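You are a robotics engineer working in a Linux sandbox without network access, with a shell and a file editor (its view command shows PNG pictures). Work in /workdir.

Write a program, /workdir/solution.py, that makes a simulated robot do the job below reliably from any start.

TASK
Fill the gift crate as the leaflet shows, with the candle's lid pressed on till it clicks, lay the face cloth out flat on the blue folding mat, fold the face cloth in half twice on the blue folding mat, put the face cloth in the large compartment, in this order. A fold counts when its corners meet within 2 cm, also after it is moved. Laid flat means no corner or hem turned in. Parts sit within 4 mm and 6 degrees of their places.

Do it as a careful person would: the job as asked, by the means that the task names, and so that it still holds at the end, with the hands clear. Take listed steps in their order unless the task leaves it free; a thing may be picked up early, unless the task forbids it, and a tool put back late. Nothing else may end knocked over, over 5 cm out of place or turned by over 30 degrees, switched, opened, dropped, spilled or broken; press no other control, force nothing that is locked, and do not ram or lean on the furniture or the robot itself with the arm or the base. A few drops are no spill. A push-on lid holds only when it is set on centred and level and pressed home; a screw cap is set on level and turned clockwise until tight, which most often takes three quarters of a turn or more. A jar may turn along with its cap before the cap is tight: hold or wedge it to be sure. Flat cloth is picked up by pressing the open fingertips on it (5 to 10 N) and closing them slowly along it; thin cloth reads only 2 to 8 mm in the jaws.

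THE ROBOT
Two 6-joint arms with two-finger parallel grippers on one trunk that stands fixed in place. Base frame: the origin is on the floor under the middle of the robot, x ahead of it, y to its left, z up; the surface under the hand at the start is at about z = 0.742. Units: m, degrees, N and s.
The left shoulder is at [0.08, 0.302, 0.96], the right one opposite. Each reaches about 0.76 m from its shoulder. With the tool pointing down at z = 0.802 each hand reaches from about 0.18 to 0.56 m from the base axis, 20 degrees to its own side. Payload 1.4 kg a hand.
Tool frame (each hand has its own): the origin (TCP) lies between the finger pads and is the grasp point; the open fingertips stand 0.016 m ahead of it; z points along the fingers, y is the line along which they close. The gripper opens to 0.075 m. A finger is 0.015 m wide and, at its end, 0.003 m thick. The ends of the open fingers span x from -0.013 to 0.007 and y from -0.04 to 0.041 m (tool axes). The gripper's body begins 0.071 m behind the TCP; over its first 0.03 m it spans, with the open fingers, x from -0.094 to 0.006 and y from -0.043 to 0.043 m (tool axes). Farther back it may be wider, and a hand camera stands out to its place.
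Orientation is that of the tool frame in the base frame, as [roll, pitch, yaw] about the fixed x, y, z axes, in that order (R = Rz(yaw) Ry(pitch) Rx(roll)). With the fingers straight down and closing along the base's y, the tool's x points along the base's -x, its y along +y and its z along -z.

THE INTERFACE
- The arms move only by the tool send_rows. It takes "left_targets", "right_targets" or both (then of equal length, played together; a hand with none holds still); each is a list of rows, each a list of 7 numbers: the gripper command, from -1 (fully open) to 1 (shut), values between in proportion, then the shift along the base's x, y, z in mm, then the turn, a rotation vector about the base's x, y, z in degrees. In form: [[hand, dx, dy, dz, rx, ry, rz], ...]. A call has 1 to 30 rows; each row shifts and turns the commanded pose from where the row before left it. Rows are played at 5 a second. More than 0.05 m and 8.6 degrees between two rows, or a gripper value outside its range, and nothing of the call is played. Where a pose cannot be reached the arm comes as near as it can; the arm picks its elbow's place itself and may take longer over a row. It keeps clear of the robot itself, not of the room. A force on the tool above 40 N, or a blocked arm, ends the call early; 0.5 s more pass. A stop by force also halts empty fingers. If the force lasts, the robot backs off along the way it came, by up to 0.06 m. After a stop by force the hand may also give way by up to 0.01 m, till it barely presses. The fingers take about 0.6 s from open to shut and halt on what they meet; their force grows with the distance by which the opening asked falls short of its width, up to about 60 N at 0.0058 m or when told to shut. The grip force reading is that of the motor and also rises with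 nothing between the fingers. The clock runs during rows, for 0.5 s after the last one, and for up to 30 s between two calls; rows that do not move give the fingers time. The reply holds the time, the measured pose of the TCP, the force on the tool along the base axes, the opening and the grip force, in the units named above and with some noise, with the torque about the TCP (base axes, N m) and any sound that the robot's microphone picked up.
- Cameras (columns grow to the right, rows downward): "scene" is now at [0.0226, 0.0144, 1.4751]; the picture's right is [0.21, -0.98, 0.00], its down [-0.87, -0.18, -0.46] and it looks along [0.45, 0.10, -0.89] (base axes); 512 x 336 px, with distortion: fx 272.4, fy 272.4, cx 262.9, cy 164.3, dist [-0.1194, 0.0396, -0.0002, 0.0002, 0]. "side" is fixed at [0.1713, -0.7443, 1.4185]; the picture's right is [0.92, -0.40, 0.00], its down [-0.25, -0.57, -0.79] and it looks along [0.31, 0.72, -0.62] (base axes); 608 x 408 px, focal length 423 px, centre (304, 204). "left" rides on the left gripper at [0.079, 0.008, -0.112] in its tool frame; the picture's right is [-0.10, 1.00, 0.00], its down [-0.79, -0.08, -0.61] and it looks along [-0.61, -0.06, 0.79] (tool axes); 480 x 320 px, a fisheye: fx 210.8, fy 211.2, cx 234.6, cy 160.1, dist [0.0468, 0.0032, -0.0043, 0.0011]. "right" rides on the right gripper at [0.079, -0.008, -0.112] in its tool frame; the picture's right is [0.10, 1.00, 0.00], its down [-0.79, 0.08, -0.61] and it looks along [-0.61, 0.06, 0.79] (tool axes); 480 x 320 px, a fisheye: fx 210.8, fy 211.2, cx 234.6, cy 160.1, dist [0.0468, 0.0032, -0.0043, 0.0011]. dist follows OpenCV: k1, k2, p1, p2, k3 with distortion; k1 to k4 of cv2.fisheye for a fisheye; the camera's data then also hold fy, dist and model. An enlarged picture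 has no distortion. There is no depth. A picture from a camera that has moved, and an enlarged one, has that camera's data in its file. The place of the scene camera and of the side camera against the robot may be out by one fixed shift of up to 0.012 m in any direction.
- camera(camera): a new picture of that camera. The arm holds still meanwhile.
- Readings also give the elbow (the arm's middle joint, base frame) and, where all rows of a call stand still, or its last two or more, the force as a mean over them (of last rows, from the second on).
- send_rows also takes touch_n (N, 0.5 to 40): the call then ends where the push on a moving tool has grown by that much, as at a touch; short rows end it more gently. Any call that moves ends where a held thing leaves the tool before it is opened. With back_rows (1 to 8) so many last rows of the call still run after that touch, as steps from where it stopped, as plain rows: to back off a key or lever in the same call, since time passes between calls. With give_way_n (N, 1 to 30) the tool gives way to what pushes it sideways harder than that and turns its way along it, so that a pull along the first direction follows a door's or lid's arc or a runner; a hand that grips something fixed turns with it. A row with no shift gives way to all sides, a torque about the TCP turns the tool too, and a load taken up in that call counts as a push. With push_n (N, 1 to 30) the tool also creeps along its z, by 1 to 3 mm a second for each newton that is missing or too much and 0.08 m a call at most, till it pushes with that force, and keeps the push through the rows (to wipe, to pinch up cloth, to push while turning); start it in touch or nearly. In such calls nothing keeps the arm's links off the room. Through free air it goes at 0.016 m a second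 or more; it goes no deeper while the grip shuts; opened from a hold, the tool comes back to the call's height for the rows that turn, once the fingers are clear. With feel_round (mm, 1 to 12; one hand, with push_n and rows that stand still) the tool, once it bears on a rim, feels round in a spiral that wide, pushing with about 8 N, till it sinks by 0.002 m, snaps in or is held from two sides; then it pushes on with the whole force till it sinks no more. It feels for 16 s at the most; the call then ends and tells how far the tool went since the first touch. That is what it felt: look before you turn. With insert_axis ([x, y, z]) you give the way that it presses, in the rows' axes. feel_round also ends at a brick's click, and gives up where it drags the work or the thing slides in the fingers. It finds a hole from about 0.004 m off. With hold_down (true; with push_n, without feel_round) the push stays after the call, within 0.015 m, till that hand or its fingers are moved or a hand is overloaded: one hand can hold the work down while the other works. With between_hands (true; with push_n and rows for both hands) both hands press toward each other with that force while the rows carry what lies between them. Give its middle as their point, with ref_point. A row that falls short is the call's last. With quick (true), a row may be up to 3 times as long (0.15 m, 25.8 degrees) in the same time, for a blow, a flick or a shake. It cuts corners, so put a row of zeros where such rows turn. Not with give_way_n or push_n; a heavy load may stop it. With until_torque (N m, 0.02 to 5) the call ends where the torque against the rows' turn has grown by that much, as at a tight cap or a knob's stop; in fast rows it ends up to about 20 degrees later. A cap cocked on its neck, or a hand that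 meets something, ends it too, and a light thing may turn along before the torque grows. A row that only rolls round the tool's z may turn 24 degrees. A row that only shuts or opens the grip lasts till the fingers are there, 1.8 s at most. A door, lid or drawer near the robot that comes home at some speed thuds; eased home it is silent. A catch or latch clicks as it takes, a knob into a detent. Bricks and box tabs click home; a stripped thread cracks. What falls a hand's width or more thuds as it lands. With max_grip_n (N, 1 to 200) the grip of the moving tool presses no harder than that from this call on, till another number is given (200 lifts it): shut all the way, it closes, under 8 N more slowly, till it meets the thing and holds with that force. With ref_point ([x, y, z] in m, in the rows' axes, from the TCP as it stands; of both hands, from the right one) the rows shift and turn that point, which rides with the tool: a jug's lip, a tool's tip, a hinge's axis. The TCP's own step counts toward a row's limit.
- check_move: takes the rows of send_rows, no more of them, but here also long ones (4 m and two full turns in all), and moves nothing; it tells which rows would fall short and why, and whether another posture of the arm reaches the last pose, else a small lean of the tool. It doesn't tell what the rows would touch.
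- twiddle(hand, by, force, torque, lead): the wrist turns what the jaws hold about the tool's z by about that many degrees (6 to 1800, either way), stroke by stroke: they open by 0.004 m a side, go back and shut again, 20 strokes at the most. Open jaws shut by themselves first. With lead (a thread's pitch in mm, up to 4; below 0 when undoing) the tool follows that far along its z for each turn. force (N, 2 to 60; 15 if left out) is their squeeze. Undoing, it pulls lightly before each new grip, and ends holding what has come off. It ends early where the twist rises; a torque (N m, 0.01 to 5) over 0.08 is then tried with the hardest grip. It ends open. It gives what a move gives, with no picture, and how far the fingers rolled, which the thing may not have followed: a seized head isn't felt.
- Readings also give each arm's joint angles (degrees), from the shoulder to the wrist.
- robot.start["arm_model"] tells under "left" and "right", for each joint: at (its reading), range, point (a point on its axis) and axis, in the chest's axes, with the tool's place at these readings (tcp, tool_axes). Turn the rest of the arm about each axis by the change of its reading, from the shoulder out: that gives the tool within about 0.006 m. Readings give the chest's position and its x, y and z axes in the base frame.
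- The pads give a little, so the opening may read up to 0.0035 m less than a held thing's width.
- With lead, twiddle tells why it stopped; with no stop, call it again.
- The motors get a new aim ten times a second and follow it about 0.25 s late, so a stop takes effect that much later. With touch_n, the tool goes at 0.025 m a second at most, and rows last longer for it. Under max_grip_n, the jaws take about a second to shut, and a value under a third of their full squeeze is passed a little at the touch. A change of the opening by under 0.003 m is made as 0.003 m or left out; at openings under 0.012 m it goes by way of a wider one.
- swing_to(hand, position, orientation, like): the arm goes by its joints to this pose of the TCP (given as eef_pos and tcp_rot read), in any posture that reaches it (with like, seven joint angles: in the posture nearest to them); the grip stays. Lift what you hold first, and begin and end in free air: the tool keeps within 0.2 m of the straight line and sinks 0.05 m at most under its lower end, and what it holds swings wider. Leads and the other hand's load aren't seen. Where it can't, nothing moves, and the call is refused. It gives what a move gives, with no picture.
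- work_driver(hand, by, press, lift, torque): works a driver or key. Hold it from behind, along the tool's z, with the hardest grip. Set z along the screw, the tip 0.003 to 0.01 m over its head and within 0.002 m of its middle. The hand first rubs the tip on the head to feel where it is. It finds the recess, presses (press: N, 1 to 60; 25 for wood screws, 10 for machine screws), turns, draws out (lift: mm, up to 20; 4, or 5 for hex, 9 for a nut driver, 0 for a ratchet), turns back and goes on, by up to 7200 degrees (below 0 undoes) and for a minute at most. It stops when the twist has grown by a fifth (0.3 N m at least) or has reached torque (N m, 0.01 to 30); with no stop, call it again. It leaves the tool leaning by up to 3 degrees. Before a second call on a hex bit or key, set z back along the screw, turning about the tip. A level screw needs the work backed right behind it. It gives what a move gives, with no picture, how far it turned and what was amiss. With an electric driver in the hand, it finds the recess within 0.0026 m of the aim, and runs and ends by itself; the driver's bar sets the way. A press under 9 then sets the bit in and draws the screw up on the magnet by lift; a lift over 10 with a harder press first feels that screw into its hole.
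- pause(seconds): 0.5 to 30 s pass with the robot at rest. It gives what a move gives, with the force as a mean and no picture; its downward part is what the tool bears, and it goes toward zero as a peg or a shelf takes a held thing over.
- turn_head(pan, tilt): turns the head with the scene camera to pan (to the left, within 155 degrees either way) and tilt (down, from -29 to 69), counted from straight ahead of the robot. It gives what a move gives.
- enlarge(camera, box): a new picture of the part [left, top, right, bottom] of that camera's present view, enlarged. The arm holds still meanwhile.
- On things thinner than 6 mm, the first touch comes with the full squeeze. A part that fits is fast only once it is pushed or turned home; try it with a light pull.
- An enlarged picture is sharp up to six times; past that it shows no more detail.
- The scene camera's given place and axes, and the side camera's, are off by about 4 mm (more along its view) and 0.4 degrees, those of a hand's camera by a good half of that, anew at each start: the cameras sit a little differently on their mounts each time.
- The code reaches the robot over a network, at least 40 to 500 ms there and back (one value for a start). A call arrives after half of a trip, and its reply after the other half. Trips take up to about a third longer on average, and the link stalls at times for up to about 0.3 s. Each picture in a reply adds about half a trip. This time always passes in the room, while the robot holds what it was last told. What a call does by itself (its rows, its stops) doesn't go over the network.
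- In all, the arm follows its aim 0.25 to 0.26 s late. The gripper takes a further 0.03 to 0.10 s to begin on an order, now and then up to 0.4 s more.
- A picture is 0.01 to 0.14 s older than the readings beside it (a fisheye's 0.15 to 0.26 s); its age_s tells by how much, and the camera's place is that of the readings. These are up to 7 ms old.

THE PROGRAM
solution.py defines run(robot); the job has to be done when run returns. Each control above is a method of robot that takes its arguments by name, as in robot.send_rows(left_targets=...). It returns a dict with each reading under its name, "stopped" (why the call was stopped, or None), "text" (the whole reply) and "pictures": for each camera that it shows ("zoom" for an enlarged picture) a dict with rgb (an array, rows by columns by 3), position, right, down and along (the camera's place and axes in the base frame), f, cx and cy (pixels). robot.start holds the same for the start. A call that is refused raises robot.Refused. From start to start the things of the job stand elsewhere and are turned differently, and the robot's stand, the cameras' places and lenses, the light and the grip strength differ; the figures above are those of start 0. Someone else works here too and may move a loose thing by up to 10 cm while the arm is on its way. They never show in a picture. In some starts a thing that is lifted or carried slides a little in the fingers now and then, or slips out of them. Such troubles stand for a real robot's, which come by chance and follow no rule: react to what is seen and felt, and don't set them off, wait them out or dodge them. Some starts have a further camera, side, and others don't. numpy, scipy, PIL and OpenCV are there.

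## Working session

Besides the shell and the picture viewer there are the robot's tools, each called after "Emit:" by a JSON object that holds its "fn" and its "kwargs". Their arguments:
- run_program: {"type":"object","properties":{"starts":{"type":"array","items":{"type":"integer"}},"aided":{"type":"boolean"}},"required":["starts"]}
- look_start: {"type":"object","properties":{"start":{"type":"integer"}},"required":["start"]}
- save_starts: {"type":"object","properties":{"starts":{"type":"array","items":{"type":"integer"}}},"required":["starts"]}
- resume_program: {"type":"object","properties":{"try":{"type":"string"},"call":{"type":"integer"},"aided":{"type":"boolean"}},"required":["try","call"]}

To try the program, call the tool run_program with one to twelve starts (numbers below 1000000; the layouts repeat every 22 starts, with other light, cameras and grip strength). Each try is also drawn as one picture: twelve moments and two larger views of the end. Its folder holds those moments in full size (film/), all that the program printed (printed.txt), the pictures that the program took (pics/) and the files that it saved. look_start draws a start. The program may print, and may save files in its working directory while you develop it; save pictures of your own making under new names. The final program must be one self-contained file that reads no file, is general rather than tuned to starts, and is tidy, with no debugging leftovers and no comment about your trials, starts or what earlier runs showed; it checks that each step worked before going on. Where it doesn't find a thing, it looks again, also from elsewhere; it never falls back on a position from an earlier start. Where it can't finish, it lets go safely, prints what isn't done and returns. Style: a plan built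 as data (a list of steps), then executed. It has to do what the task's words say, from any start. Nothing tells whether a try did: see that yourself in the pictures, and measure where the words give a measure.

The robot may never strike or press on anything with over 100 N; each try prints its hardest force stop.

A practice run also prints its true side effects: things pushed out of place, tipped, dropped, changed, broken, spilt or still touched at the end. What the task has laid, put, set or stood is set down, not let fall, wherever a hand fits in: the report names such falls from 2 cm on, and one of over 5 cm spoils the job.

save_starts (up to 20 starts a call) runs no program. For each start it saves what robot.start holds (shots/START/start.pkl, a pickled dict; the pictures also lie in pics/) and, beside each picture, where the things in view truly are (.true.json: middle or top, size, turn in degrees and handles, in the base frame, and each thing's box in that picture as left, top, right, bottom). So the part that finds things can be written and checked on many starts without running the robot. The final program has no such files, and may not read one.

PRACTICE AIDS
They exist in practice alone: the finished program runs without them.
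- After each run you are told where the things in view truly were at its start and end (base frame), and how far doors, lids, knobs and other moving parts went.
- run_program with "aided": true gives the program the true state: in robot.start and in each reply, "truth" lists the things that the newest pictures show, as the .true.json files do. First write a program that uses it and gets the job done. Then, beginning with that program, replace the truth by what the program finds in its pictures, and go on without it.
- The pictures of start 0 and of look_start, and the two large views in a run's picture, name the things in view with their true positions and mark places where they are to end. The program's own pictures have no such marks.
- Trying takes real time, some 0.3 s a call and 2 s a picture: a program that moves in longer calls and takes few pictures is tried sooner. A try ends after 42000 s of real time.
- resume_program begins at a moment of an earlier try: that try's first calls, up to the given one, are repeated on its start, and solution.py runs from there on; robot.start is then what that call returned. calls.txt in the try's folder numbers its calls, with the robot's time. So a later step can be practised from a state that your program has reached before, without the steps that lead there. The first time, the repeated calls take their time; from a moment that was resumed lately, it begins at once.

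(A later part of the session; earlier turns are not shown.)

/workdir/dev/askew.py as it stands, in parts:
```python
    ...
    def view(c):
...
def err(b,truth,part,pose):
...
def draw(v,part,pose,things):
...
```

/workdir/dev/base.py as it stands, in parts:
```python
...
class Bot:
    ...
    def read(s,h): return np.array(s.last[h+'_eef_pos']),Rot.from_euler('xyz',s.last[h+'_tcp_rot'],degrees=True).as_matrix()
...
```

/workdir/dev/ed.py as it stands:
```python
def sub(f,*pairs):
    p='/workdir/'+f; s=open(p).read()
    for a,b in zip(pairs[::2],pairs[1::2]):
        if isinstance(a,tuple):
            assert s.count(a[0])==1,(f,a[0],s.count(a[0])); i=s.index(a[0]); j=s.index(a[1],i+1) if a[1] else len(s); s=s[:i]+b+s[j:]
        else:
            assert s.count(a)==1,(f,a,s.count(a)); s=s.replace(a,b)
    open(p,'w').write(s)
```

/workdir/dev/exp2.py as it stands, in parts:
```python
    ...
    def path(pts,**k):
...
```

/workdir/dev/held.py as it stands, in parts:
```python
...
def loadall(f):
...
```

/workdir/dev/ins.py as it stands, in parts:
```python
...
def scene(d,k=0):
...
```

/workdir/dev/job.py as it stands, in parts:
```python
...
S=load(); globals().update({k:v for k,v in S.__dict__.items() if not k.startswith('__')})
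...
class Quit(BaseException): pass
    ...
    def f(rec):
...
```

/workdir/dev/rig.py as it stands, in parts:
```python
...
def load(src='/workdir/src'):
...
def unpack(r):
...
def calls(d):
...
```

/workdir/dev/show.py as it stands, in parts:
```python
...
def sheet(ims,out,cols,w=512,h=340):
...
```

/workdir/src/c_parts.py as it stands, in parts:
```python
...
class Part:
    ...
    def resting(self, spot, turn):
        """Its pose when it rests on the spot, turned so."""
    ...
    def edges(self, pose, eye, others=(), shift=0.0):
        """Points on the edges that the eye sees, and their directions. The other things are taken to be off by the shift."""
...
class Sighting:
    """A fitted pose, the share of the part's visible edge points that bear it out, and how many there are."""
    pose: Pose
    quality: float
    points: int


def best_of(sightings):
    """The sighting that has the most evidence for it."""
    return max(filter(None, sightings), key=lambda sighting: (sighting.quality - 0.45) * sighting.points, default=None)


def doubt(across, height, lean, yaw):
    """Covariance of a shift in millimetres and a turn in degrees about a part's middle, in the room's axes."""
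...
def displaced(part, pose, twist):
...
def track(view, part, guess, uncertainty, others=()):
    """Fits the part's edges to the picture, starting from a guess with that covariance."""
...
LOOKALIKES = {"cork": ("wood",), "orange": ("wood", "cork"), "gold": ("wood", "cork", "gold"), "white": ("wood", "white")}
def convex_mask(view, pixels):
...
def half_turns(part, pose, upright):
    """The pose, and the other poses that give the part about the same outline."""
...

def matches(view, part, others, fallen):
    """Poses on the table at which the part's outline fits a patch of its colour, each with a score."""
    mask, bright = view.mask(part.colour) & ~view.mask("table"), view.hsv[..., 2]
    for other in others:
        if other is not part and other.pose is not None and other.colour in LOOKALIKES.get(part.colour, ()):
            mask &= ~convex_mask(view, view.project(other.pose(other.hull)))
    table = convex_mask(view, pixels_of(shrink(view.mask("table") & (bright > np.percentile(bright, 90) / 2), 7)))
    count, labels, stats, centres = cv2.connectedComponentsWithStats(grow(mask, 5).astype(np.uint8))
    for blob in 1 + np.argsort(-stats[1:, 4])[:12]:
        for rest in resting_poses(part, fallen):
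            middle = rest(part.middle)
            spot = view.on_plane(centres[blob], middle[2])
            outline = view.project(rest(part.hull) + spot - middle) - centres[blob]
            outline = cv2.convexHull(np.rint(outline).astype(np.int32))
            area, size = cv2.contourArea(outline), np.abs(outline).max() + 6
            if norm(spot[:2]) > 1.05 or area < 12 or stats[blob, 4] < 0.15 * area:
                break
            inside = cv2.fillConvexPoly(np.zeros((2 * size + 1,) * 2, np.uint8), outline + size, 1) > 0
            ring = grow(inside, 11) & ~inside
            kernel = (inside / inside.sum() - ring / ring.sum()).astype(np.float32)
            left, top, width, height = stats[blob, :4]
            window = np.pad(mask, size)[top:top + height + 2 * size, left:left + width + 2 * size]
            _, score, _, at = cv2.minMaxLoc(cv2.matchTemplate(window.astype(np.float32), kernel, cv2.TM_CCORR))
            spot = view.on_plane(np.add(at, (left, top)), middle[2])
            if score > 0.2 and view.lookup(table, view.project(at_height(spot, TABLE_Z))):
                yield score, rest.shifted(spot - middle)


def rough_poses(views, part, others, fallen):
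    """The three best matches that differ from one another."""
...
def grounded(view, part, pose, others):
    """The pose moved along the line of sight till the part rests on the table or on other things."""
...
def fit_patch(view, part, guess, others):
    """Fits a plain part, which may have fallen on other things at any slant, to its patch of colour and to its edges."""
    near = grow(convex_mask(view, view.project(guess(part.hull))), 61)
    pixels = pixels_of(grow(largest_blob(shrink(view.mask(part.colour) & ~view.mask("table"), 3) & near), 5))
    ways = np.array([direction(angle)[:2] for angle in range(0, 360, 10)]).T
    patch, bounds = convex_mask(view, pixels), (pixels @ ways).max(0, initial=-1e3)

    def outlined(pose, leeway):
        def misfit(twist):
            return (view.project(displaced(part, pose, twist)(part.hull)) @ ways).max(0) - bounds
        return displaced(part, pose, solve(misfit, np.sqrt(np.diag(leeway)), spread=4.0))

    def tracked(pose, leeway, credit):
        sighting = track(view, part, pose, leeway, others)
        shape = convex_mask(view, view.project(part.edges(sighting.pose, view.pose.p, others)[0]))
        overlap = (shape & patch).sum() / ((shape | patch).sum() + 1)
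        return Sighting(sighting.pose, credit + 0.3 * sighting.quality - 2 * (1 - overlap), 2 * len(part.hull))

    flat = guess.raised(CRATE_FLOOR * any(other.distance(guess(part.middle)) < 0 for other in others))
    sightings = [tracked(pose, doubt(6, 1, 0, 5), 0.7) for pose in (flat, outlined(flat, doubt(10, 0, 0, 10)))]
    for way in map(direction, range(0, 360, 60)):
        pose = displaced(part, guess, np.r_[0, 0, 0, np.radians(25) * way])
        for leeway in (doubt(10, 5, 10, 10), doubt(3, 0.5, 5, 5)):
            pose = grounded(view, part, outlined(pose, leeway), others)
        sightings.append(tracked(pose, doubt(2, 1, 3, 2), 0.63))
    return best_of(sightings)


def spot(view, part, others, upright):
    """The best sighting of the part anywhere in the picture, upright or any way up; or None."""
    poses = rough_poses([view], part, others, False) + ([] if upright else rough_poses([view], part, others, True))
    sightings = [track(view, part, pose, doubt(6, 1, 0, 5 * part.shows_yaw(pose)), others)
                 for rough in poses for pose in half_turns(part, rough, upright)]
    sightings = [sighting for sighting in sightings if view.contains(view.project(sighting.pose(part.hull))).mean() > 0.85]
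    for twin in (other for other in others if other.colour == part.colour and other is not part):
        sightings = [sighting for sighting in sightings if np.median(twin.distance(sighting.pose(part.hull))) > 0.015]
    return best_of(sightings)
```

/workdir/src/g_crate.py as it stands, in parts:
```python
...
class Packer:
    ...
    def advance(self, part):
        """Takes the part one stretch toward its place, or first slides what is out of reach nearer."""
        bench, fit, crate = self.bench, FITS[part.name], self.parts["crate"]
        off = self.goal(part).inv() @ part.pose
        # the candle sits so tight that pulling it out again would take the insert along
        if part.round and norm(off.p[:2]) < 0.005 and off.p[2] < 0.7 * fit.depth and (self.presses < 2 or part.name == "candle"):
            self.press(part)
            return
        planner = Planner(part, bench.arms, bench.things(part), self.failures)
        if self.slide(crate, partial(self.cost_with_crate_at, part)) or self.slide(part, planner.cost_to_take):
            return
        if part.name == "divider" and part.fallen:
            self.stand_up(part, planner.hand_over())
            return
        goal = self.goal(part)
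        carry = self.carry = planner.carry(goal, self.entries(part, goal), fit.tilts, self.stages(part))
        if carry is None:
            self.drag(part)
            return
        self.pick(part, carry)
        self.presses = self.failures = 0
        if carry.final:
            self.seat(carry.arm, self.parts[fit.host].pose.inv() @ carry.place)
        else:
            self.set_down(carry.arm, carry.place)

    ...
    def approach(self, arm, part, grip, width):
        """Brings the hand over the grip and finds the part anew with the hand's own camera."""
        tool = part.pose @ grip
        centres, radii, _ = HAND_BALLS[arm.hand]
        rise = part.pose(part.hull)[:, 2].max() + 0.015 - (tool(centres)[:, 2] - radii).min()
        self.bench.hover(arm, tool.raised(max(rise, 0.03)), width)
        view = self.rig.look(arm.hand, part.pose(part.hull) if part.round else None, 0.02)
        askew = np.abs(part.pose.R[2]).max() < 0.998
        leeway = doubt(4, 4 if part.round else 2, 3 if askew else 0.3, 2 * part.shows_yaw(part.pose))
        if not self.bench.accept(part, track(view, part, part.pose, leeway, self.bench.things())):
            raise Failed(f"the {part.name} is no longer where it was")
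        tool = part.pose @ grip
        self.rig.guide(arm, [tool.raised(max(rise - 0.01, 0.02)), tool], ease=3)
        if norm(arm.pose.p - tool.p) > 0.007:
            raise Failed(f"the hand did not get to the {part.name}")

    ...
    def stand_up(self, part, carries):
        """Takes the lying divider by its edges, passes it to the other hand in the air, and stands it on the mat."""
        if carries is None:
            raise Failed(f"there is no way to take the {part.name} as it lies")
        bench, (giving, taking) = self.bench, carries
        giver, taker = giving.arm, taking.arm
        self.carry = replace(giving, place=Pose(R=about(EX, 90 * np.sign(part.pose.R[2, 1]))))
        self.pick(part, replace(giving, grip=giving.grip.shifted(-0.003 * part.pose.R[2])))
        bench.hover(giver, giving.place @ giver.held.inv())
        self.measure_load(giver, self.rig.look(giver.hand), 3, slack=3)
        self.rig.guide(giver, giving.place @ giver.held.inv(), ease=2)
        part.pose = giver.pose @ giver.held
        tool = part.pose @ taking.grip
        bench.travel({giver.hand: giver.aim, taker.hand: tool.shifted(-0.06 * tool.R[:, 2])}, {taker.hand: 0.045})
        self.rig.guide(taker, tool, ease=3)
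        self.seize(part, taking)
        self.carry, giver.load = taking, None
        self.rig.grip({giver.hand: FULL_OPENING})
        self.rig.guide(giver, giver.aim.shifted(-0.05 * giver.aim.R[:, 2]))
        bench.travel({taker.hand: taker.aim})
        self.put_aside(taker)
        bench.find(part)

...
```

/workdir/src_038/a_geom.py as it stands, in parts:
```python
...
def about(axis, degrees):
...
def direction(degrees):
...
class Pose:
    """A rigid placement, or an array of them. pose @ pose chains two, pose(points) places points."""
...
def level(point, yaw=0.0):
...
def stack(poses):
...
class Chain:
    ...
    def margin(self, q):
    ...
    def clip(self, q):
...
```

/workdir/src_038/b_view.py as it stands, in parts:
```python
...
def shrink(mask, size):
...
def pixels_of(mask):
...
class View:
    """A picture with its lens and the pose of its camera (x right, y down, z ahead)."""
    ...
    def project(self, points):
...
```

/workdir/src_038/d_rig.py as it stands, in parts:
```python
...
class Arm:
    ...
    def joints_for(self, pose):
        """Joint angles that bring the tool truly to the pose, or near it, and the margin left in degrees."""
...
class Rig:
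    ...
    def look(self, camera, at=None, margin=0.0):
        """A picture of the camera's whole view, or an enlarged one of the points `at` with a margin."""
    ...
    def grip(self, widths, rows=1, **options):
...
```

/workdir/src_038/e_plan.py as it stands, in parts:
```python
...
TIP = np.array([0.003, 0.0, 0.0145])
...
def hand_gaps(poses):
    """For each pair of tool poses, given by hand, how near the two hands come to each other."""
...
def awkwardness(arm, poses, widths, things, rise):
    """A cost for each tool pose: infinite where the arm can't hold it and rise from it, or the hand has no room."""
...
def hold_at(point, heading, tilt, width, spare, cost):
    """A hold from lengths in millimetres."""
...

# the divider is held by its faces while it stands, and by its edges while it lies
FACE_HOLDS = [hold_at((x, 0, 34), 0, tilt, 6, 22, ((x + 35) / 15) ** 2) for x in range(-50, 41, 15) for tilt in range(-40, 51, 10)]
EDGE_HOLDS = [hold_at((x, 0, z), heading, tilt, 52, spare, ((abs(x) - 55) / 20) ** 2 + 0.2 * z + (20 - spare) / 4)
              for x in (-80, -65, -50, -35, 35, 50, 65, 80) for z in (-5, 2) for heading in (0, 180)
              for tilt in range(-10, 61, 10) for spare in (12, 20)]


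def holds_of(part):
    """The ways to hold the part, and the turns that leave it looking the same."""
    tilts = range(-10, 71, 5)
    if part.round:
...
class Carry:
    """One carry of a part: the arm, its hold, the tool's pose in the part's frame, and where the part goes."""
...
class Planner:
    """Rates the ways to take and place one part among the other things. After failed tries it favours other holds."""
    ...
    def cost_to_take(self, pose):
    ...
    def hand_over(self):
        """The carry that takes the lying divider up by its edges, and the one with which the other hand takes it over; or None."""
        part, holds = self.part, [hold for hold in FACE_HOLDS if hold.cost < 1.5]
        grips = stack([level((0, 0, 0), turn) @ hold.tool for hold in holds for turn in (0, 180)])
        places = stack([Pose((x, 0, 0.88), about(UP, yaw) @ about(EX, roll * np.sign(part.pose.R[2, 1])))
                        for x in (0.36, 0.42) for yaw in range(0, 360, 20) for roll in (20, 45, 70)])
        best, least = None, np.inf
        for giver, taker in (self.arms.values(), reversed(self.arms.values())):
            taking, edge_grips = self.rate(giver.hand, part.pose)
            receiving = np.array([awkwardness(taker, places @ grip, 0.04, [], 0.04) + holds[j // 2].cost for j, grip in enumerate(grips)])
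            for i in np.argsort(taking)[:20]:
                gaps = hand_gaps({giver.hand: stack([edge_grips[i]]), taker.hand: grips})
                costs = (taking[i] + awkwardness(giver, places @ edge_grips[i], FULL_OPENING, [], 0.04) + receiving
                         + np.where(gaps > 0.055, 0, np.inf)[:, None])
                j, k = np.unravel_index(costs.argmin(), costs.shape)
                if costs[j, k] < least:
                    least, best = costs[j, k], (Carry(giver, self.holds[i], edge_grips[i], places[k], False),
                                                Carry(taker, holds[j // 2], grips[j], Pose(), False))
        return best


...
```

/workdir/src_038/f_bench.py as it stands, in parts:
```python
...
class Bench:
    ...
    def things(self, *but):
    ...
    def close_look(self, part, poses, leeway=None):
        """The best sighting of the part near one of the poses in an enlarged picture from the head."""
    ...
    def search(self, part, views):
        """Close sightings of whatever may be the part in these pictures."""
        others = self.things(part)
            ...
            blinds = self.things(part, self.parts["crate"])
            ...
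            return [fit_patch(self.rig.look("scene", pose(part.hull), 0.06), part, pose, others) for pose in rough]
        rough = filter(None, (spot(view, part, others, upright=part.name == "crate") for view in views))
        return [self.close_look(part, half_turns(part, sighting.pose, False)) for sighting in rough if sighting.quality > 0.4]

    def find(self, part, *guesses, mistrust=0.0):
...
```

View /workdir/view/a.png

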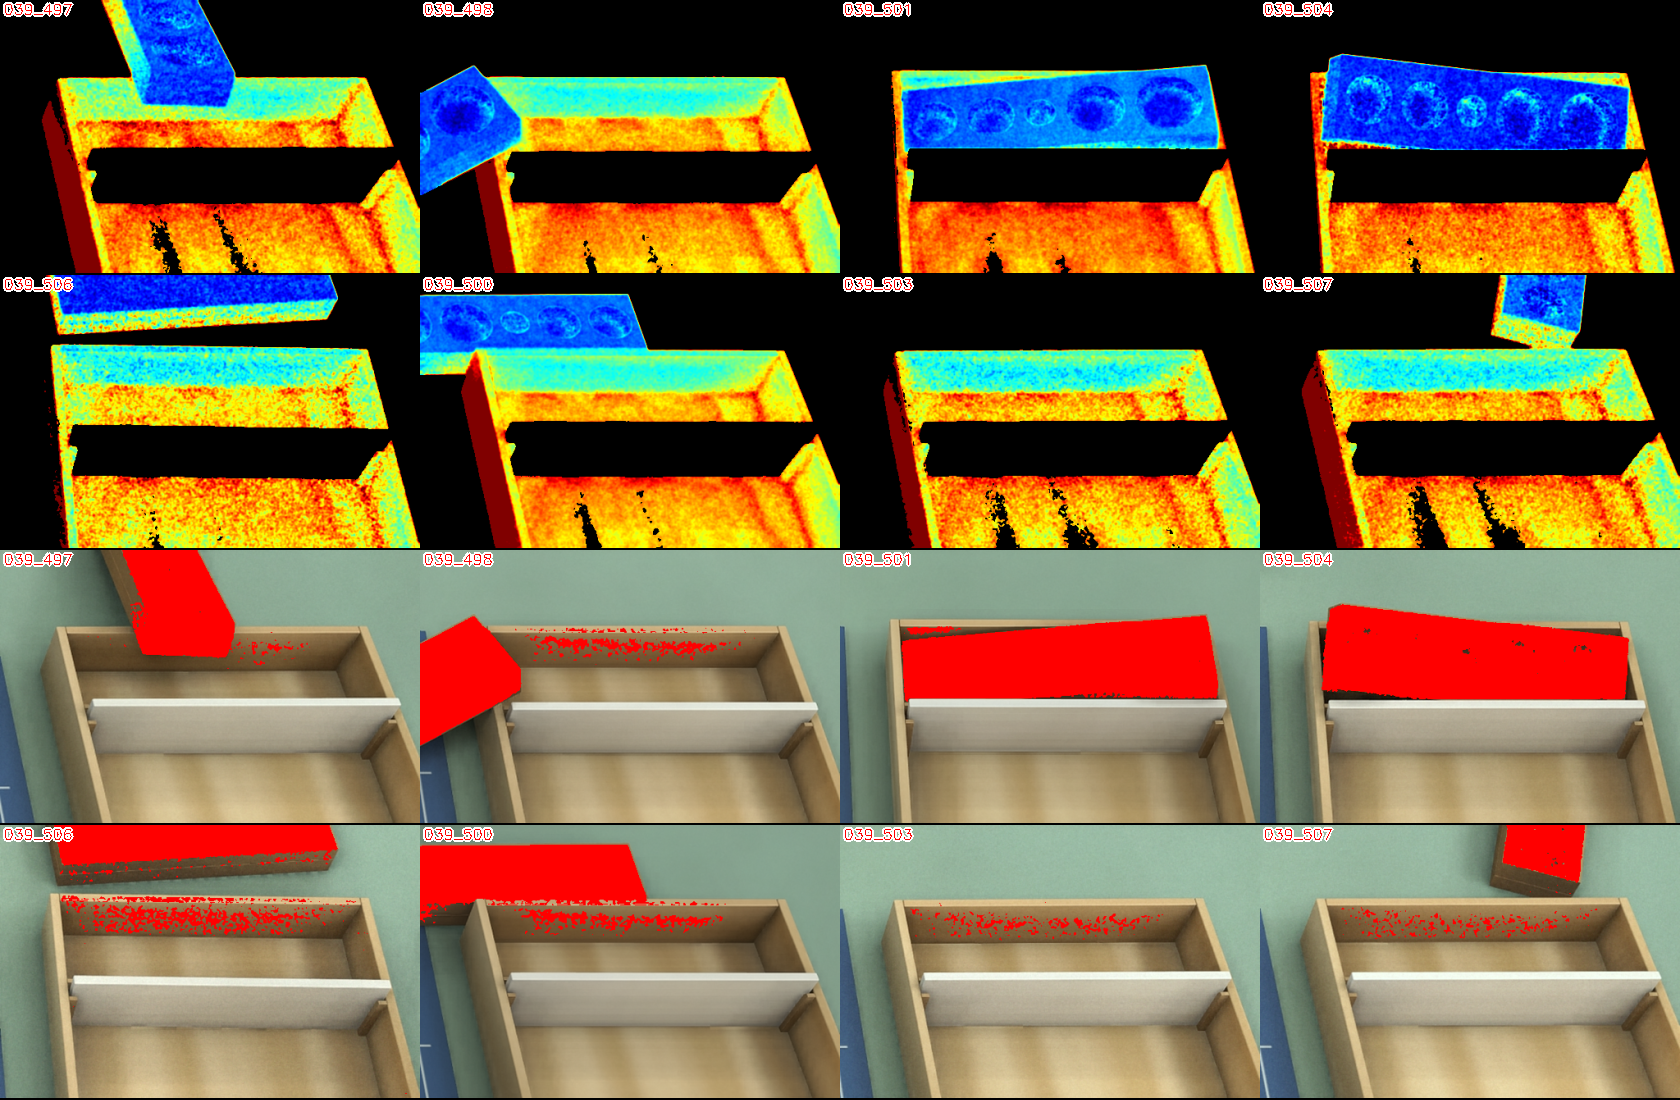

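```bash
cd /workdir && python3 - <<'E'
import sys; sys.path.insert(0,'dev')
from ed import sub
sub('src/c_parts.py','''def matches(view, part, others, fallen):
    """Poses on the table at which the part's outline fits a patch of its colour, each with a score."""
    mask, bright = view.mask(part.colour) & ~view.mask("table"), view.hsv[..., 2]
    for other in others:
        if other is not part and other.pose is not None and other.colour in LOOKALIKES.get(part.colour, ()):
            mask &= ~convex_mask(view, view.project(other.pose(other.hull)))
''','''def patches(view, part, others):
    """The pixels that have the part's colour and don't belong to another thing. The crate's wood shows by its shade of yellow."""
    mask, yellow = view.mask(part.colour) & ~view.mask("table"), view.hsv[..., 0] - 12 * view.hsv[..., 2]
    for other in others:
        if other is not part and other.pose is not None and other.colour in LOOKALIKES.get(part.colour, ()):
            own = (yellow > 26.7) & (yellow < 41) if other.colour == "wood" and part.colour != "white" else True
            mask &= ~(convex_mask(view, view.project(other.pose(other.hull))) & own)
    return mask


def matches(view, part, others, fallen):
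    """Poses on the table at which the part's outline fits a patch of its colour, each with a score."""
    mask, bright = patches(view, part, others), view.hsv[..., 2]
''',
'''    """Fits a plain part, which may have fallen on other things at any slant, to its patch of colour and to its edges."""
''','''    """Fits a part that may have fallen on other things at any slant to its patch of colour and to its edges."""
''',
'''shrink(view.mask(part.colour) & ~view.mask("table"), 3) & near), 5))''','''shrink(patches(view, part, others if part.holes else []), 3) & near), 5))''',
'''    def tracked(pose, leeway, credit):
        sighting''','''    def tracked(pose, leeway, credit):
        if part.holes:
            return best_of(track(view, part, turned, leeway + doubt(4, 4, 5, 3), others) for turned in half_turns(part, pose, False))
        sighting''')
E
cat > dev/t.py <<'E'
from ins import *
ims=[]
for d in sys.argv[1:]:
    b,truth,V=scene(d); part=b.parts['insert']; part.pose=None; th=b.things(); t=time.process_time(); res=[]
    e=lambda p:err(b,truth,part,p) if 'cork insert' in truth else 'lean %.0f'%p.lean
    s=best_of(spot(v,part,th,False) for v in V[2:8]); print(d,'spot',s and 'q %.2f n %d '%(s.quality,s.points)+e(s.pose))
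    for fallen in (False,True):
        for pose in rough_poses(V[2:8],part,th,fallen)[:1]:
            v=max(V[2:8],key=lambda v:-np.abs(v.project(pose(part.middle))-v.size/2).max())
            s=fit_patch(v,part,pose,th); res.append((s,v))
            print(d,int(fallen),'q %.3f n %d'%(s.quality,s.points),e(s.pose),'cpu %.1f'%(time.process_time()-t),flush=True)
    s=best_of(r[0] for r in res); v=[r[1] for r in res if r[0] is s][0]; im=draw(v,part,s.pose,th); c=np.clip(v.project(s.pose(part.middle)),120,v.size-120).astype(int); ims.append((d,im[c[1]-120:c[1]+120,c[0]-120:c[0]+120]))
sheet(ims,'/workdir/view/a.png',4,400,400)
E
python3 dev/t.py 039_497 039_498 039_501 039_504 039_506 | cut -c1-200
```

```text
039_497 spot q 0.53 n 206 err [ 40. -12. -28.] z [  0. -56.] lean 180/17
039_497 0 q 0.952 n 432 err [ 4. -2. -4.] z [-4. -5.] lean 17/17 cpu 12.2
039_497 1 q 0.641 n 296 err [-3. -1.  3.] z [-9. 15.] lean 141/17 cpu 16.0
039_498 spot q 0.63 n 422 err [ 16.  -1. -26.] z [ -2. -50.] lean 0/15
039_498 0 q 0.919 n 446 err [ 6. -1. -8.] z [-11.  -5.] lean 17/15 cpu 13.2
039_498 1 q 0.614 n 296 err [-3.  1. 12.] z [13. 10.] lean 153/15 cpu 16.7
039_501 spot q 0.65 n 227 err [ 18.  -2. -26.] z [ -6. -46.] lean 0/12
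039_501 0 q 0.698 n 427 err [ 2.  6. 23.] z [ 2. 44.] lean 54/12 cpu 11.9
039_501 1 q 0.741 n 442 err [-22.   9.  28.] z [-5. 61.] lean 123/12 cpu 15.3
039_504 spot q 0.76 n 195 err [ 18. -12. -37.] z [ -6. -68.] lean 0/33
039_504 0 q 0.862 n 353 err [-1.  1.  3.] z [1. 4.] lean 36/33 cpu 12.0
039_504 1 q 0.760 n 420 err [-6.  4. -9.] z [  6. -23.] lean 124/33 cpu 15.5
039_506 spot q 0.92 n 292 lean 180
039_506 0 q 0.924 n 292 lean 180 cpu 11.4
039_506 1 q 0.577 n 295 lean 141 cpu 15.6
```

View /workdir/view/a.png

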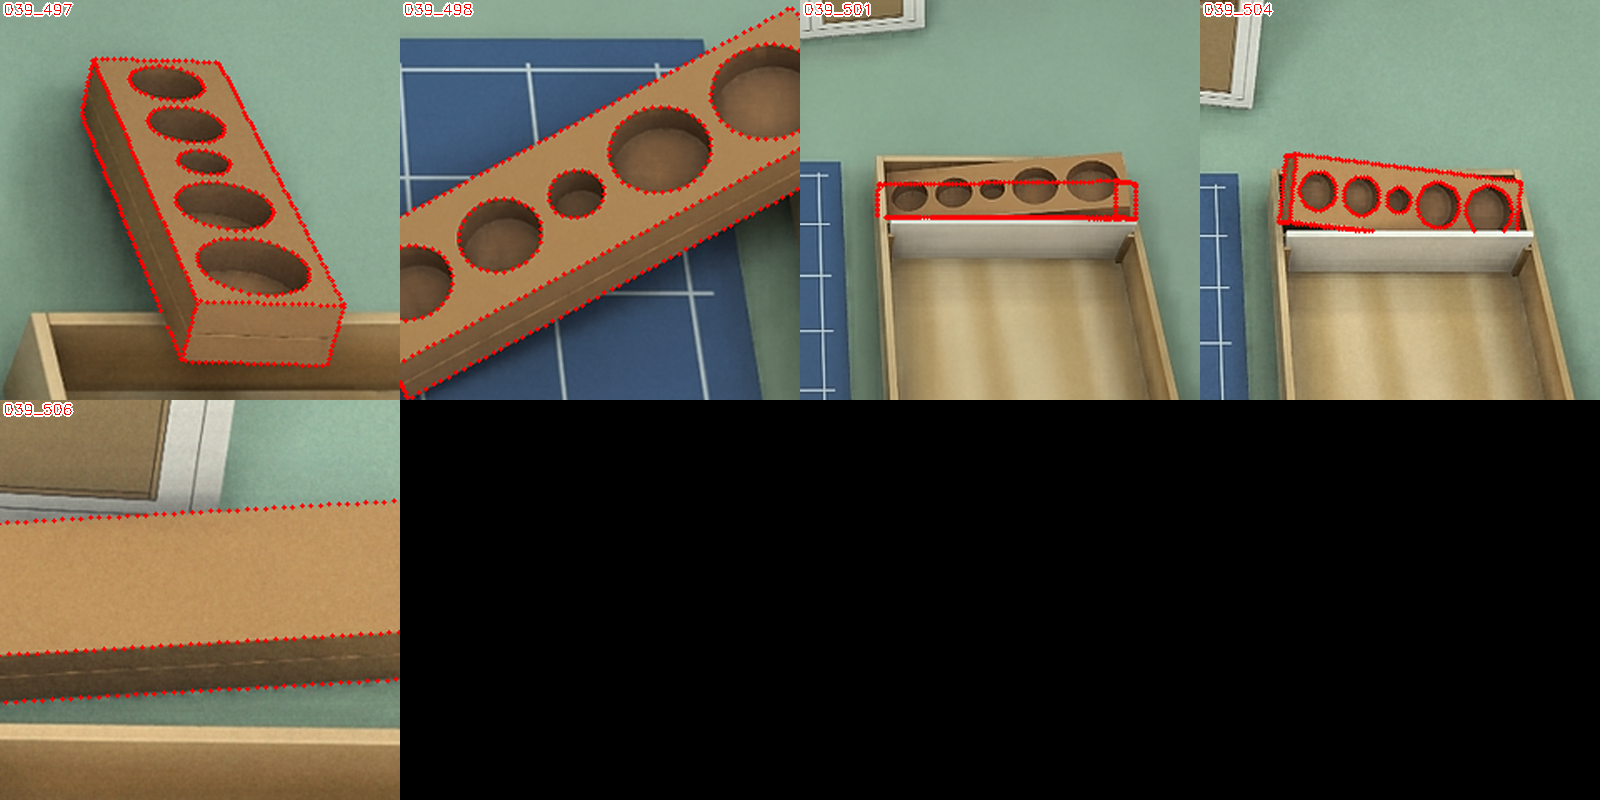

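```bash
cd /workdir && cat > dev/t2.py <<'E'
from ins import *
ims=[]
for d in sys.argv[1:]:
    b,truth,V=scene(d); part=b.parts['insert']; part.pose=None; th=b.things()
    e=lambda p:err(b,truth,part,p) if 'cork insert' in truth else 'lean %.0f'%p.lean
    pose=rough_poses(V[2:8],part,th,False)[0]; print(e(pose),pose.yaw)
    for v in (V[0],max(V[2:8],key=lambda v:-np.abs(v.project(pose(part.middle))-v.size/2).max())):
        tr=S.track; log=[]
        def track(view,part,g,u,o): s=tr(view,part,g,u,o); log.append((g,s)); return s
        S.track=track; s=fit_patch(v,part,pose,th); S.track=tr
        for i in range(0,len(log),4): w=best_of(x[1] for x in log[i:i+4]); print('  start',e(log[i][0]),'-> q %.2f n %d'%(w.quality,w.points),e(w.pose))
        im=draw(v,part,s.pose,th); im[patches(v,part,th)]//=2; ims.append((d,im))
sheet(ims,'/workdir/view/a.png',2,600,500)
E
python3 dev/t2.py 039_501 | cut -c1-200
```

```text
err [ 29.  -9. -26.] z [ -6. -46.] lean 0/12 -90.0
  start err [ 29.  -9. -26.] z [ -6. -46.] lean 0/12 -> q 0.61 n 250 err [ 15.  -2. -20.] z [-14. -27.] lean 8/12
  start err [ 28. -13. -26.] z [ -6. -46.] lean 0/12 -> q 0.61 n 256 err [ 14.  -2. -18.] z [-13. -24.] lean 9/12
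  start err [-60.  27.  93.] z [ 47. 139.] lean 62/12 -> q 0.57 n 295 err [-60.  29.  85.] z [ 41. 130.] lean 124/12
  start err [-6.  3. 23.] z [10. 36.] lean 37/12 -> q 0.68 n 430 err [ 0.  1. 27.] z [10. 45.] lean 55/12
  start err [-6.  3. 23.] z [10. 37.] lean 37/12 -> q 0.67 n 429 err [ 0.  6. 27.] z [ 8. 46.] lean 55/12
  start err [-58.  27.  93.] z [ 47. 139.] lean 60/12 -> q 0.58 n 295 err [-64.  24.  91.] z [ 46. 136.] lean 123/12
  start err [-59.  27.  93.] z [ 47. 139.] lean 61/12 -> q 0.60 n 295 err [-64.  26.  91.] z [ 44. 137.] lean 122/12
  start err [-60.  28.  95.] z [ 47. 143.] lean 64/12 -> q 0.52 n 295 err [-67.  32.  94.] z [ 52. 137.] lean 125/12
  start err [ 29.  -9. -26.] z [ -6. -46.] lean 0/12 -> q 0.78 n 275 err [  9.  -2. -12.] z [-10. -14.] lean 11/12
  start err [ 27. -11. -26.] z [ -6. -46.] lean 0/12 -> q 0.76 n 272 err [ 10.  -2. -13.] z [-11. -15.] lean 11/12
  start err [-59.  26.  93.] z [ 47. 139.] lean 61/12 -> q 0.55 n 295 err [-65.  22.  93.] z [ 51. 135.] lean 126/12
  start err [-3.  2. 19.] z [ 8. 30.] lean 39/12 -> q 0.66 n 395 err [ 4.  6. 21.] z [ 2. 39.] lean 54/12
  start err [-4.  2. 20.] z [ 8. 32.] lean 39/12 -> q 0.70 n 427 err [ 2.  6. 23.] z [ 2. 44.] lean 54/12
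  start err [-60.  27.  95.] z [ 47. 142.] lean 63/12 -> q 0.61 n 294 err [-62.  29.  93.] z [ 46. 140.] lean 120/12
  start err [-61.  28.  96.] z [ 47. 144.] lean 64/12 -> q 0.58 n 295 err [-64.  28.  91.] z [ 43. 138.] lean 121/12
  start err [-58.  27.  94.] z [ 47. 140.] lean 56/12 -> q 0.56 n 295 err [-52.  29.  97.] z [ 50. 144.] lean 123/12
```

```bash
cd /workdir && python3 - <<'E'
import sys; sys.path.insert(0,'dev')
from ed import sub
sub('src/c_parts.py',
'''    """Fits a part that may have fallen on other things at any slant to its patch of colour and to its edges."""
''','''    """Fits a plain part, which may have fallen on other things at any slant, to its patch of colour and to its edges."""
''',
'''shrink(patches(view, part, others if part.holes else []), 3) & near), 5))''','''shrink(patches(view, part, []), 3) & near), 5))''',
'''        if part.holes:
            return best_of(track(view, part, turned, leeway + doubt(4, 4, 5, 3), others) for turned in half_turns(part, pose, False))
''','',
'''def spot(view, part, others, upright):''','''def fit_edges(view, part, guess, others):
    """Fits a part that has marks, and may have fallen on other things at any slant, by its edges alone."""
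    ray, shape = guess(part.middle) - view.pose.p, convex_mask(view, pixels_of(shrink(patches(view, part, others), 3)))
    poses = [displaced(part, pose, np.r_[rise * ray / ray[2], np.radians(slant) * direction(way)]) for pose in half_turns(part, guess, False)
             for rise, slant, way in [(0.003, 0, 0), (0.04, 0, 0)] + [(0.025, 18, guess.yaw + way) for way in range(0, 360, 90)]]
    for leeway, kept in ((doubt(8, 4, 10, 6), 8), (doubt(4, 3, 6, 3), 4), (doubt(2, 1, 3, 2), 1)):
        sightings = sorted((track(view, part, pose, leeway, others) for pose in poses), key=lambda sighting: -sighting.evidence)[:kept]
        poses = [grounded(view, part, sighting.pose, others) for sighting in sightings]
    return sightings[0]


def spot(view, part, others, upright):''',
'''    points: int

''','''    points: int

    @property
    def evidence(self):
        return (self.quality - 0.45) * self.points

''',
'''    """The sighting that has the most evidence for it."""
    return max(filter(None, sightings), key=lambda sighting: (sighting.quality - 0.45) * sighting.points, default=None)''',
'''    return max(filter(None, sightings), key=lambda sighting: sighting.evidence, default=None)''')
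sub('src/c_parts.py',"ray, shape = guess(part.middle) - view.pose.p, convex_mask(view, pixels_of(shrink(patches(view, part, others), 3)))","ray = guess(part.middle) - view.pose.p")
E
sed -i 's/s=fit_patch(v,part,pose,th); res/s=fit_edges(v,part,pose,th); res/' dev/t.py; python3 dev/t.py 039_497 039_498 039_501 039_504 039_506 | cut -c1-200
```

```text
039_497 spot q 0.53 n 206 err [ 40. -12. -28.] z [  0. -56.] lean 180/17
039_497 0 q 0.946 n 435 err [ 2. -0. -1.] z [-1. -1.] lean 17/17 cpu 11.8
039_497 1 q 0.447 n 435 err [-22.  20.  32.] z [40. 24.] lean 120/17 cpu 15.6
039_498 spot q 0.63 n 422 err [ 16.  -1. -26.] z [ -2. -50.] lean 0/15
039_498 0 q 0.895 n 448 err [ 1.  0. -2.] z [-2. -2.] lean 15/15 cpu 13.1
039_498 1 q 0.755 n 460 err [-11.  -1.  16.] z [-2. 34.] lean 113/15 cpu 17.2
039_501 spot q 0.65 n 227 err [ 18.  -2. -26.] z [ -6. -46.] lean 0/12
039_501 0 q 0.839 n 312 err [ 1.  0. -1.] z [-2. -0.] lean 13/12 cpu 12.2
039_501 1 q 0.758 n 445 err [-11.  -0.  12.] z [-4. 27.] lean 124/12 cpu 15.7
039_504 spot q 0.76 n 195 err [ 18. -12. -37.] z [ -6. -68.] lean 0/33
039_504 0 q 0.867 n 351 err [ 4. -1. -4.] z [-4. -4.] lean 36/33 cpu 12.4
039_504 1 q 0.761 n 446 err [-7. -8. -7.] z [  0. -13.] lean 124/33 cpu 16.3
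039_506 spot q 0.92 n 292 lean 180
039_506 0 q 0.921 n 292 lean 180 cpu 11.7
039_506 1 q 0.705 n 461 lean 125 cpu 16.5
```

```bash
cd /workdir && python3 - <<'E'
import sys; sys.path.insert(0,'dev')
from ed import sub
sub('src/c_parts.py',"return (self.quality - 0.45) * self.points","return (self.quality - 0.45) * min(self.points, 260)")
E
cat > dev/t2.py <<'E'
from held import *
from askew import err
for d in sorted(glob.glob('/workdir/runs/039_start*')):
    L=open(d+'/log.txt').read().split('\n'); T=list(loadall(d+'/tracks.pkl')); C={c[2].get('n'):c for c in calls(d)}
    for l in L:
        if 'DROP' not in l or 'insert' in l: continue
        n=int(l[1:].split()[0]); name=[k for k in NAMES if k in l][0]; nx=min(x for x in (int(f.split('_')[-1][:-4]) for f in glob.glob(d+'/state_*')) if x>n)
        b,_,truth,_=pickle.load(open(d+'/state_%d.pkl'%nx,'rb')); part=b.parts[name]
        a=max((t for t in T if n<t['n']<=nx and t['part']==name),key=lambda t:t['q']*np.allclose(t['pose'][0],part.pose.p))
        v=View(list(unpack(C[a['n']][2])['pictures'].values())[0],a['gains']); v.pose=Pose(*a['view']); t=time.process_time()
        s=fit_edges(v,part,Pose(*a['guess']),b.things(part))
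        print(d[-3:],name,'q %.2f'%a['q'],err(b,truth,part,part.pose),'| q %.2f'%s.quality,err(b,truth,part,s.pose),'cpu %.0f'%(time.process_time()-t),flush=True)
E
python3 dev/t2.py | sed -E 's/ +/ /g; s/\. / /g'
```

```text
496 lip balm q 0.83 err [ 2 -1 -2.] z [-0 -5.] lean 90/90 | q 0.83 err [ 1 -0 -1.] z [ 1 -2.] lean 91/90 cpu 1
496 candle q 0.91 err [ 1 1 -1.] z [-1 -9.] lean 0/0 | q 0.92 err [ 0 1 -1.] z [-1 -8.] lean 1/0 cpu 1
496 bath salts q 0.76 err [ 1 0 -1.] z [ 2 -4.] lean 90/90 | q 0.77 err [ 1 0 -1.] z [ 2 -4.] lean 90/90 cpu 2
499 lip balm q 0.91 err [ 1 1 -1.] z [-1 -1.] lean 0/0 | q 0.91 err [ 1 1 -2.] z [-2 -2.] lean 0/0 cpu 1
499 candle q 0.83 err [ 1 -0 -3.] z [ 3 -9.] lean 90/90 | q 0.82 err [ 1 -0 -2.] z [ 4 -8.] lean 90/90 cpu 1
499 bath salts q 0.84 err [-0 0 1.] z [1 1.] lean 0/0 | q 0.86 err [-0 0 1.] z [1 1.] lean 0/0 cpu 2
502 lip balm q 0.87 err [ 2 1 -2.] z [-2 -2.] lean 0/0 | q 0.87 err [ 2 1 -2.] z [-2 -2.] lean 0/0 cpu 1
502 candle q 0.90 err [ 2 0 -3.] z [ 3 -9.] lean 90/90 | q 0.89 err [ 1 0 -2.] z [ 4 -8.] lean 90/90 cpu 1
502 bath salts q 0.78 err [ 1 0 -1.] z [ 5 -8.] lean 90/90 | q 0.77 err [ 1 0 -1.] z [ 5 -7.] lean 90/90 cpu 2
503 shower gel q 0.85 err [ 2 0 -1.] z [ 1 -4.] lean 90/90 | q 0.88 err [ 1 0 -0.] z [ 1 -2.] lean 91/90 cpu 2
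503 candle q 0.84 err [ 2 1 -1.] z [-1 -9.] lean 0/0 | q 0.84 err [ 2 1 -2.] z [-2 -9.] lean 1/0 cpu 1
503 lid q 0.73 err [ 1 0 -0.] z [-1 -1.] lean 0/0 | q 0.73 err [0 0 0.] z [-1 1.] lean 4/0 cpu 1
505 lip balm q 0.89 err [ 1 -0 -1.] z [-1 -1.] lean 0/0 | q 0.89 err [ 2 -0 -2.] z [-2 -2.] lean 0/0 cpu 1
505 candle q 0.86 err [ 1 -0 -3.] z [ 3 -9.] lean 90/90 | q 0.86 err [ 1 -0 -3.] z [ 3 -9.] lean 91/90 cpu 1
505 bath salts q 0.87 err [ 1 1 -1.] z [ 5 -7.] lean 90/90 | q 0.87 err [ 1 1 -1.] z [ 5 -7.] lean 90/90 cpu 2
507 lotion q 0.76 err [ 2 1 -3.] z [ 6 -10.] lean 90/88 | q 0.82 err [-0 1 -0.] z [ 6 -7.] lean 87/88 cpu 2
507 bath salts q 0.74 err [ 1 0 -1.] z [-1 -1.] lean 0/0 | q 0.74 err [ 1 0 -1.] z [-1 -1.] lean 0/0 cpu 2
```

```bash
cd /workdir && python3 - <<'E'
import sys; sys.path.insert(0,'dev')
from ed import sub
sub('src/f_bench.py','''        rough = filter(None, (spot(view, part, others, upright=part.name == "crate") for view in views))
        return [self.close_look(part, half_turns(part, sighting.pose, False)) for sighting in rough if sighting.quality > 0.4]
''','''        rough = [spot(view, part, others, upright=part.name == "crate") for view in views]
        rough = [sighting.pose for sighting in rough if sighting and sighting.quality > 0.35]
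        if part.name == "crate":
            return [self.close_look(part, [pose]) for pose in rough]
        return [fit_edges(self.rig.look("scene", pose(part.hull), 0.045), part, pose, others) for pose in rough]
''')
sub('src/e_plan.py','''# the divider is held by its faces while it stands, and by its edges while it lies
FACE_HOLDS = [hold_at((x, 0, 34), 0, tilt, 6, 22, ((x + 35) / 15) ** 2) for x in range(-50, 41, 15) for tilt in range(-40, 51, 10)]
EDGE_HOLDS = [hold_at((x, 0, z), heading, tilt, 52, spare, ((abs(x) - 55) / 20) ** 2 + 0.2 * z + (20 - spare) / 4)
              for x in (-80, -65, -50, -35, 35, 50, 65, 80) for z in (-5, 2) for heading in (0, 180)
              for tilt in range(-10, 61, 10) for spare in (12, 20)]


def holds_of(part):
    """The ways to hold the part, and the turns that leave it looking the same."""
''','''def roll_of(part):
    """By how many degrees, in quarter turns, the part has rolled over about its length."""
    return 90 * round(np.degrees(np.arctan2(*part.pose.R[2, 1:])) / 90)


def end_holds(part, roll):
    """Holds from above near the ends of a long box that has rolled over so far."""
    turn = about(EX, -roll)
    top, width = Pose(part.middle + turn[:, 2] * part.half, turn), 2000 * abs(turn[:, 1] @ part.half)
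    holds = [hold_at((x, 0, -deep), heading, tilt, width, spare, ((abs(x) - 55) / 20) ** 2 + (6 - deep) / 5 + (20 - spare) / 4)
             for x in (-80, -65, -50, -35, 35, 50, 65, 80) for deep in (4, 11) for heading in (0, 180)
             for tilt in range(-10, 61, 10) for spare in (12, 20)]
    return [replace(hold, tool=top @ hold.tool) for hold in holds]


FACE_HOLDS = [hold_at((x, 0, 34), 0, tilt, 6, 22, ((x + 35) / 15) ** 2) for x in range(-50, 41, 15) for tilt in range(-40, 51, 10)]


def holds_of(part):
    """The ways to hold the part, and the turns that leave it looking the same."""
''',
'''    if part.name == "divider" and part.fallen:
        side = np.sign(part.pose.R[2, 1])
        underside = Pose(part.middle - side * part.half[1] * EY, about(EX, -90 * side))
        holds = [replace(hold, tool=underside @ hold.tool) for hold in EDGE_HOLDS]
        return [hold for hold in holds if (part.pose @ hold.tool)(TIP)[2] > TABLE_Z - 0.001], (0,)
''','''    if part.fallen:
        return [hold for hold in end_holds(part, roll_of(part)) if (part.pose @ hold.tool)(TIP)[2] > TABLE_Z - 0.001], (0,)
''',
'''        """The carry that takes the lying divider up by its edges, and the one with which the other hand takes it over; or None."""
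        part, holds = self.part, [hold for hold in FACE_HOLDS if hold.cost < 1.5]
        grips = stack([level((0, 0, 0), turn) @ hold.tool for hold in holds for turn in (0, 180)])
        places = stack([Pose((x, 0, 0.88), about(UP, yaw) @ about(EX, roll * np.sign(part.pose.R[2, 1])))
                        for x in (0.36, 0.42) for yaw in range(0, 360, 20) for roll in (20, 45, 70)])
''','''        """The carry that takes the fallen part up, and the one with which the other hand takes it over from its top; or None."""
        part, rolled = self.part, roll_of(self.part)
        holds = [hold for hold in end_holds(part, 0) if hold.cost < 1.5 and hold.spare > 0.015] if part.holes else [
            replace(hold, tool=level((0, 0, 0), turn) @ hold.tool) for hold in FACE_HOLDS if hold.cost < 1.5 for turn in (0, 180)]
        grips = stack([hold.tool for hold in holds])
        turns = [about(EX, rolled * share) for share in (0.22, 0.5, 0.78)]
        if abs(rolled) > 90:
            turns = [about(EY, pitch) @ about(EX, roll) for pitch in (-35, 0, 35) for roll in (-90, 90)]
        places = stack([Pose((x, 0, 0.88), about(UP, yaw) @ turn) for x in (0.36, 0.42) for yaw in range(0, 360, 20) for turn in turns])
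''',
'''awkwardness(taker, places @ grip, 0.04, [], 0.04) + holds[j // 2].cost for j, grip in enumerate(grips)])''',
'''awkwardness(taker, places @ hold.tool, 0.04, [], 0.04) + hold.cost for hold in holds])''',
'Carry(taker, holds[j // 2], grips[j], Pose(), False)','Carry(taker, holds[j], grips[j], Pose(), False)')
sub('src/g_crate.py','if part.name == "divider" and part.fallen:','if part.fallen and not part.round:',
'"""Takes the lying divider by its edges, passes it to the other hand in the air, and stands it on the mat."""','"""Takes up the fallen divider or insert, passes it to the other hand in the air, and stands it on the mat."""',
'place=Pose(R=about(EX, 90 * np.sign(part.pose.R[2, 1]))))','place=Pose(R=about(EX, roll_of(part))))',
'{taker.hand: 0.045})','{taker.hand: min(taking.hold.width + 0.039, FULL_OPENING)})',
'leeway = doubt(4, 4 if part.round else 2,','leeway = doubt(4, 4 if part.round or askew else 2,')
E
cat > dev/t2.py <<'E'
from ins import *
def att(T): return 'p %s z %s y %s'%(T.p.round(2),T.R[:,2].round(2),T.R[:,1].round(2))
b,truth,V=scene('039_506'); part=b.parts['insert']
for spot,yaw,roll in(((.59,-.23),-86,180),((.45,.0),30,180),((.45,.0),30,90),((.59,-.23),-86,-90),((.36,-.25),0,180)):
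    part.pose=part.resting(np.r_[spot,.746 if spot[0]<.4 else .74],about(UP,yaw)@about(EX,roll)); t=time.process_time()
    P=Planner(part,b.arms,b.things(part)); r=P.hand_over(); print(spot,yaw,roll,'take %.1f'%P.cost_to_take(part.pose),'cpu %.0f'%(time.process_time()-t))
    if r:
        for c in r: T=r[0].place@c.grip; print('  ',c.arm.hand,att(T),'m %.0f'%c.arm.margin(T),(c.grip(TIP)*1000).round(),c.hold.tilt,c.hold.width,'q',np.degrees(c.arm.joints_for(T)[0]).round())
        print('   part x',r[0].place.R[:,0].round(2),'gap',hand_gaps({c.arm.hand:stack([c.grip]) for c in r}))
E
python3 dev/t2.py
```

```text
(0.59, -0.23) -86 180 take 2.7 cpu 3
   right p [0.38 0.03 0.92] z [ 0.74  0.66 -0.1 ] y [-0.44  0.37 -0.82] m 8 [59.  0. 11.] -10 0.052 q [  13.   -0.   67. -156.   17.  -99.]
   left p [ 0.47 -0.    0.85] z [-0.24 -0.93 -0.29] y [-0.44  0.37 -0.82] m 14 [-52.   0.  15.] 30 0.052 q [ 66.  71. -51. -24. -75.  89.]
   part x [-0.63  0.53  0.57] gap [0.0667]
(0.45, 0.0) 30 180 take -0.3 cpu 3
   right p [0.44 0.03 0.85] z [-0.4   0.84 -0.37] y [0.29 0.5  0.82] m 15 [54.  0. 11.] 40 0.052 q [-23.  48. -32. -16. -69. -23.]
   left p [ 0.37 -0.02  0.91] z [ 0.92 -0.37 -0.1 ] y [0.29 0.5  0.82] m 21 [-44.  -0.  15.] -10 0.052 q [ 111.   28.   38. -145.   37.   -1.]
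   part x [ 0.41  0.71 -0.57] gap [0.055]
(0.45, 0.0) 30 90 take -0.3 cpu 3
   right p [ 0.38 -0.05  0.91] z [ 0.52  0.5  -0.7 ] y [-0.61 -0.35 -0.71] m 36 [-52.  15.  13.] 10 0.025999999999999995 q [   1.  -26.   58.  -83.    2. -123.]
   left p [0.35 0.06 0.9 ] z [-0.15 -0.83 -0.54] y [ 0.61  0.35 -0.71] m 31 [46.  0. 15.] 40 0.052 q [ 69.  24.   4. -38. -58.  34.]
   part x [-0.5   0.87  0.  ] gap [0.0762]
(0.59, -0.23) -86 -90 take 1.8 cpu 3
   right p [ 0.46 -0.03  0.91] z [ 0.4   0.59 -0.7 ] y [0.24 0.66 0.71] m 58 [ 48. -15.  13.] 10 0.026000000000000002 q [-23.  -3.  30. -73. -23.  11.]
   left p [0.38 0.04 0.9 ] z [ 0.09 -0.74 -0.66] y [ 0.24  0.66 -0.71] m 46 [-50.   0.  15.] 20 0.052 q [ 71.  21.   8. -53. -42.  71.]
   part x [ 0.94 -0.34  0.  ] gap [0.0739]
(0.36, -0.25) 0 180 take -0.1 cpu 3
   right p [0.45 0.02 0.85] z [-0.24  0.93 -0.29] y [0.44 0.37 0.82] m 15 [52.  0. 11.] 30 0.052 q [-26.  36.  -2. -59. -73.   6.]
   left p [ 0.36 -0.01  0.92] z [ 0.74 -0.66 -0.1 ] y [0.44 0.37 0.82] m 14 [-59.  -0.  15.] -10 0.052 q [ 103.   20.   50. -151.   11.   -4.]
   part x [ 0.63  0.53 -0.57] gap [0.0667]
```

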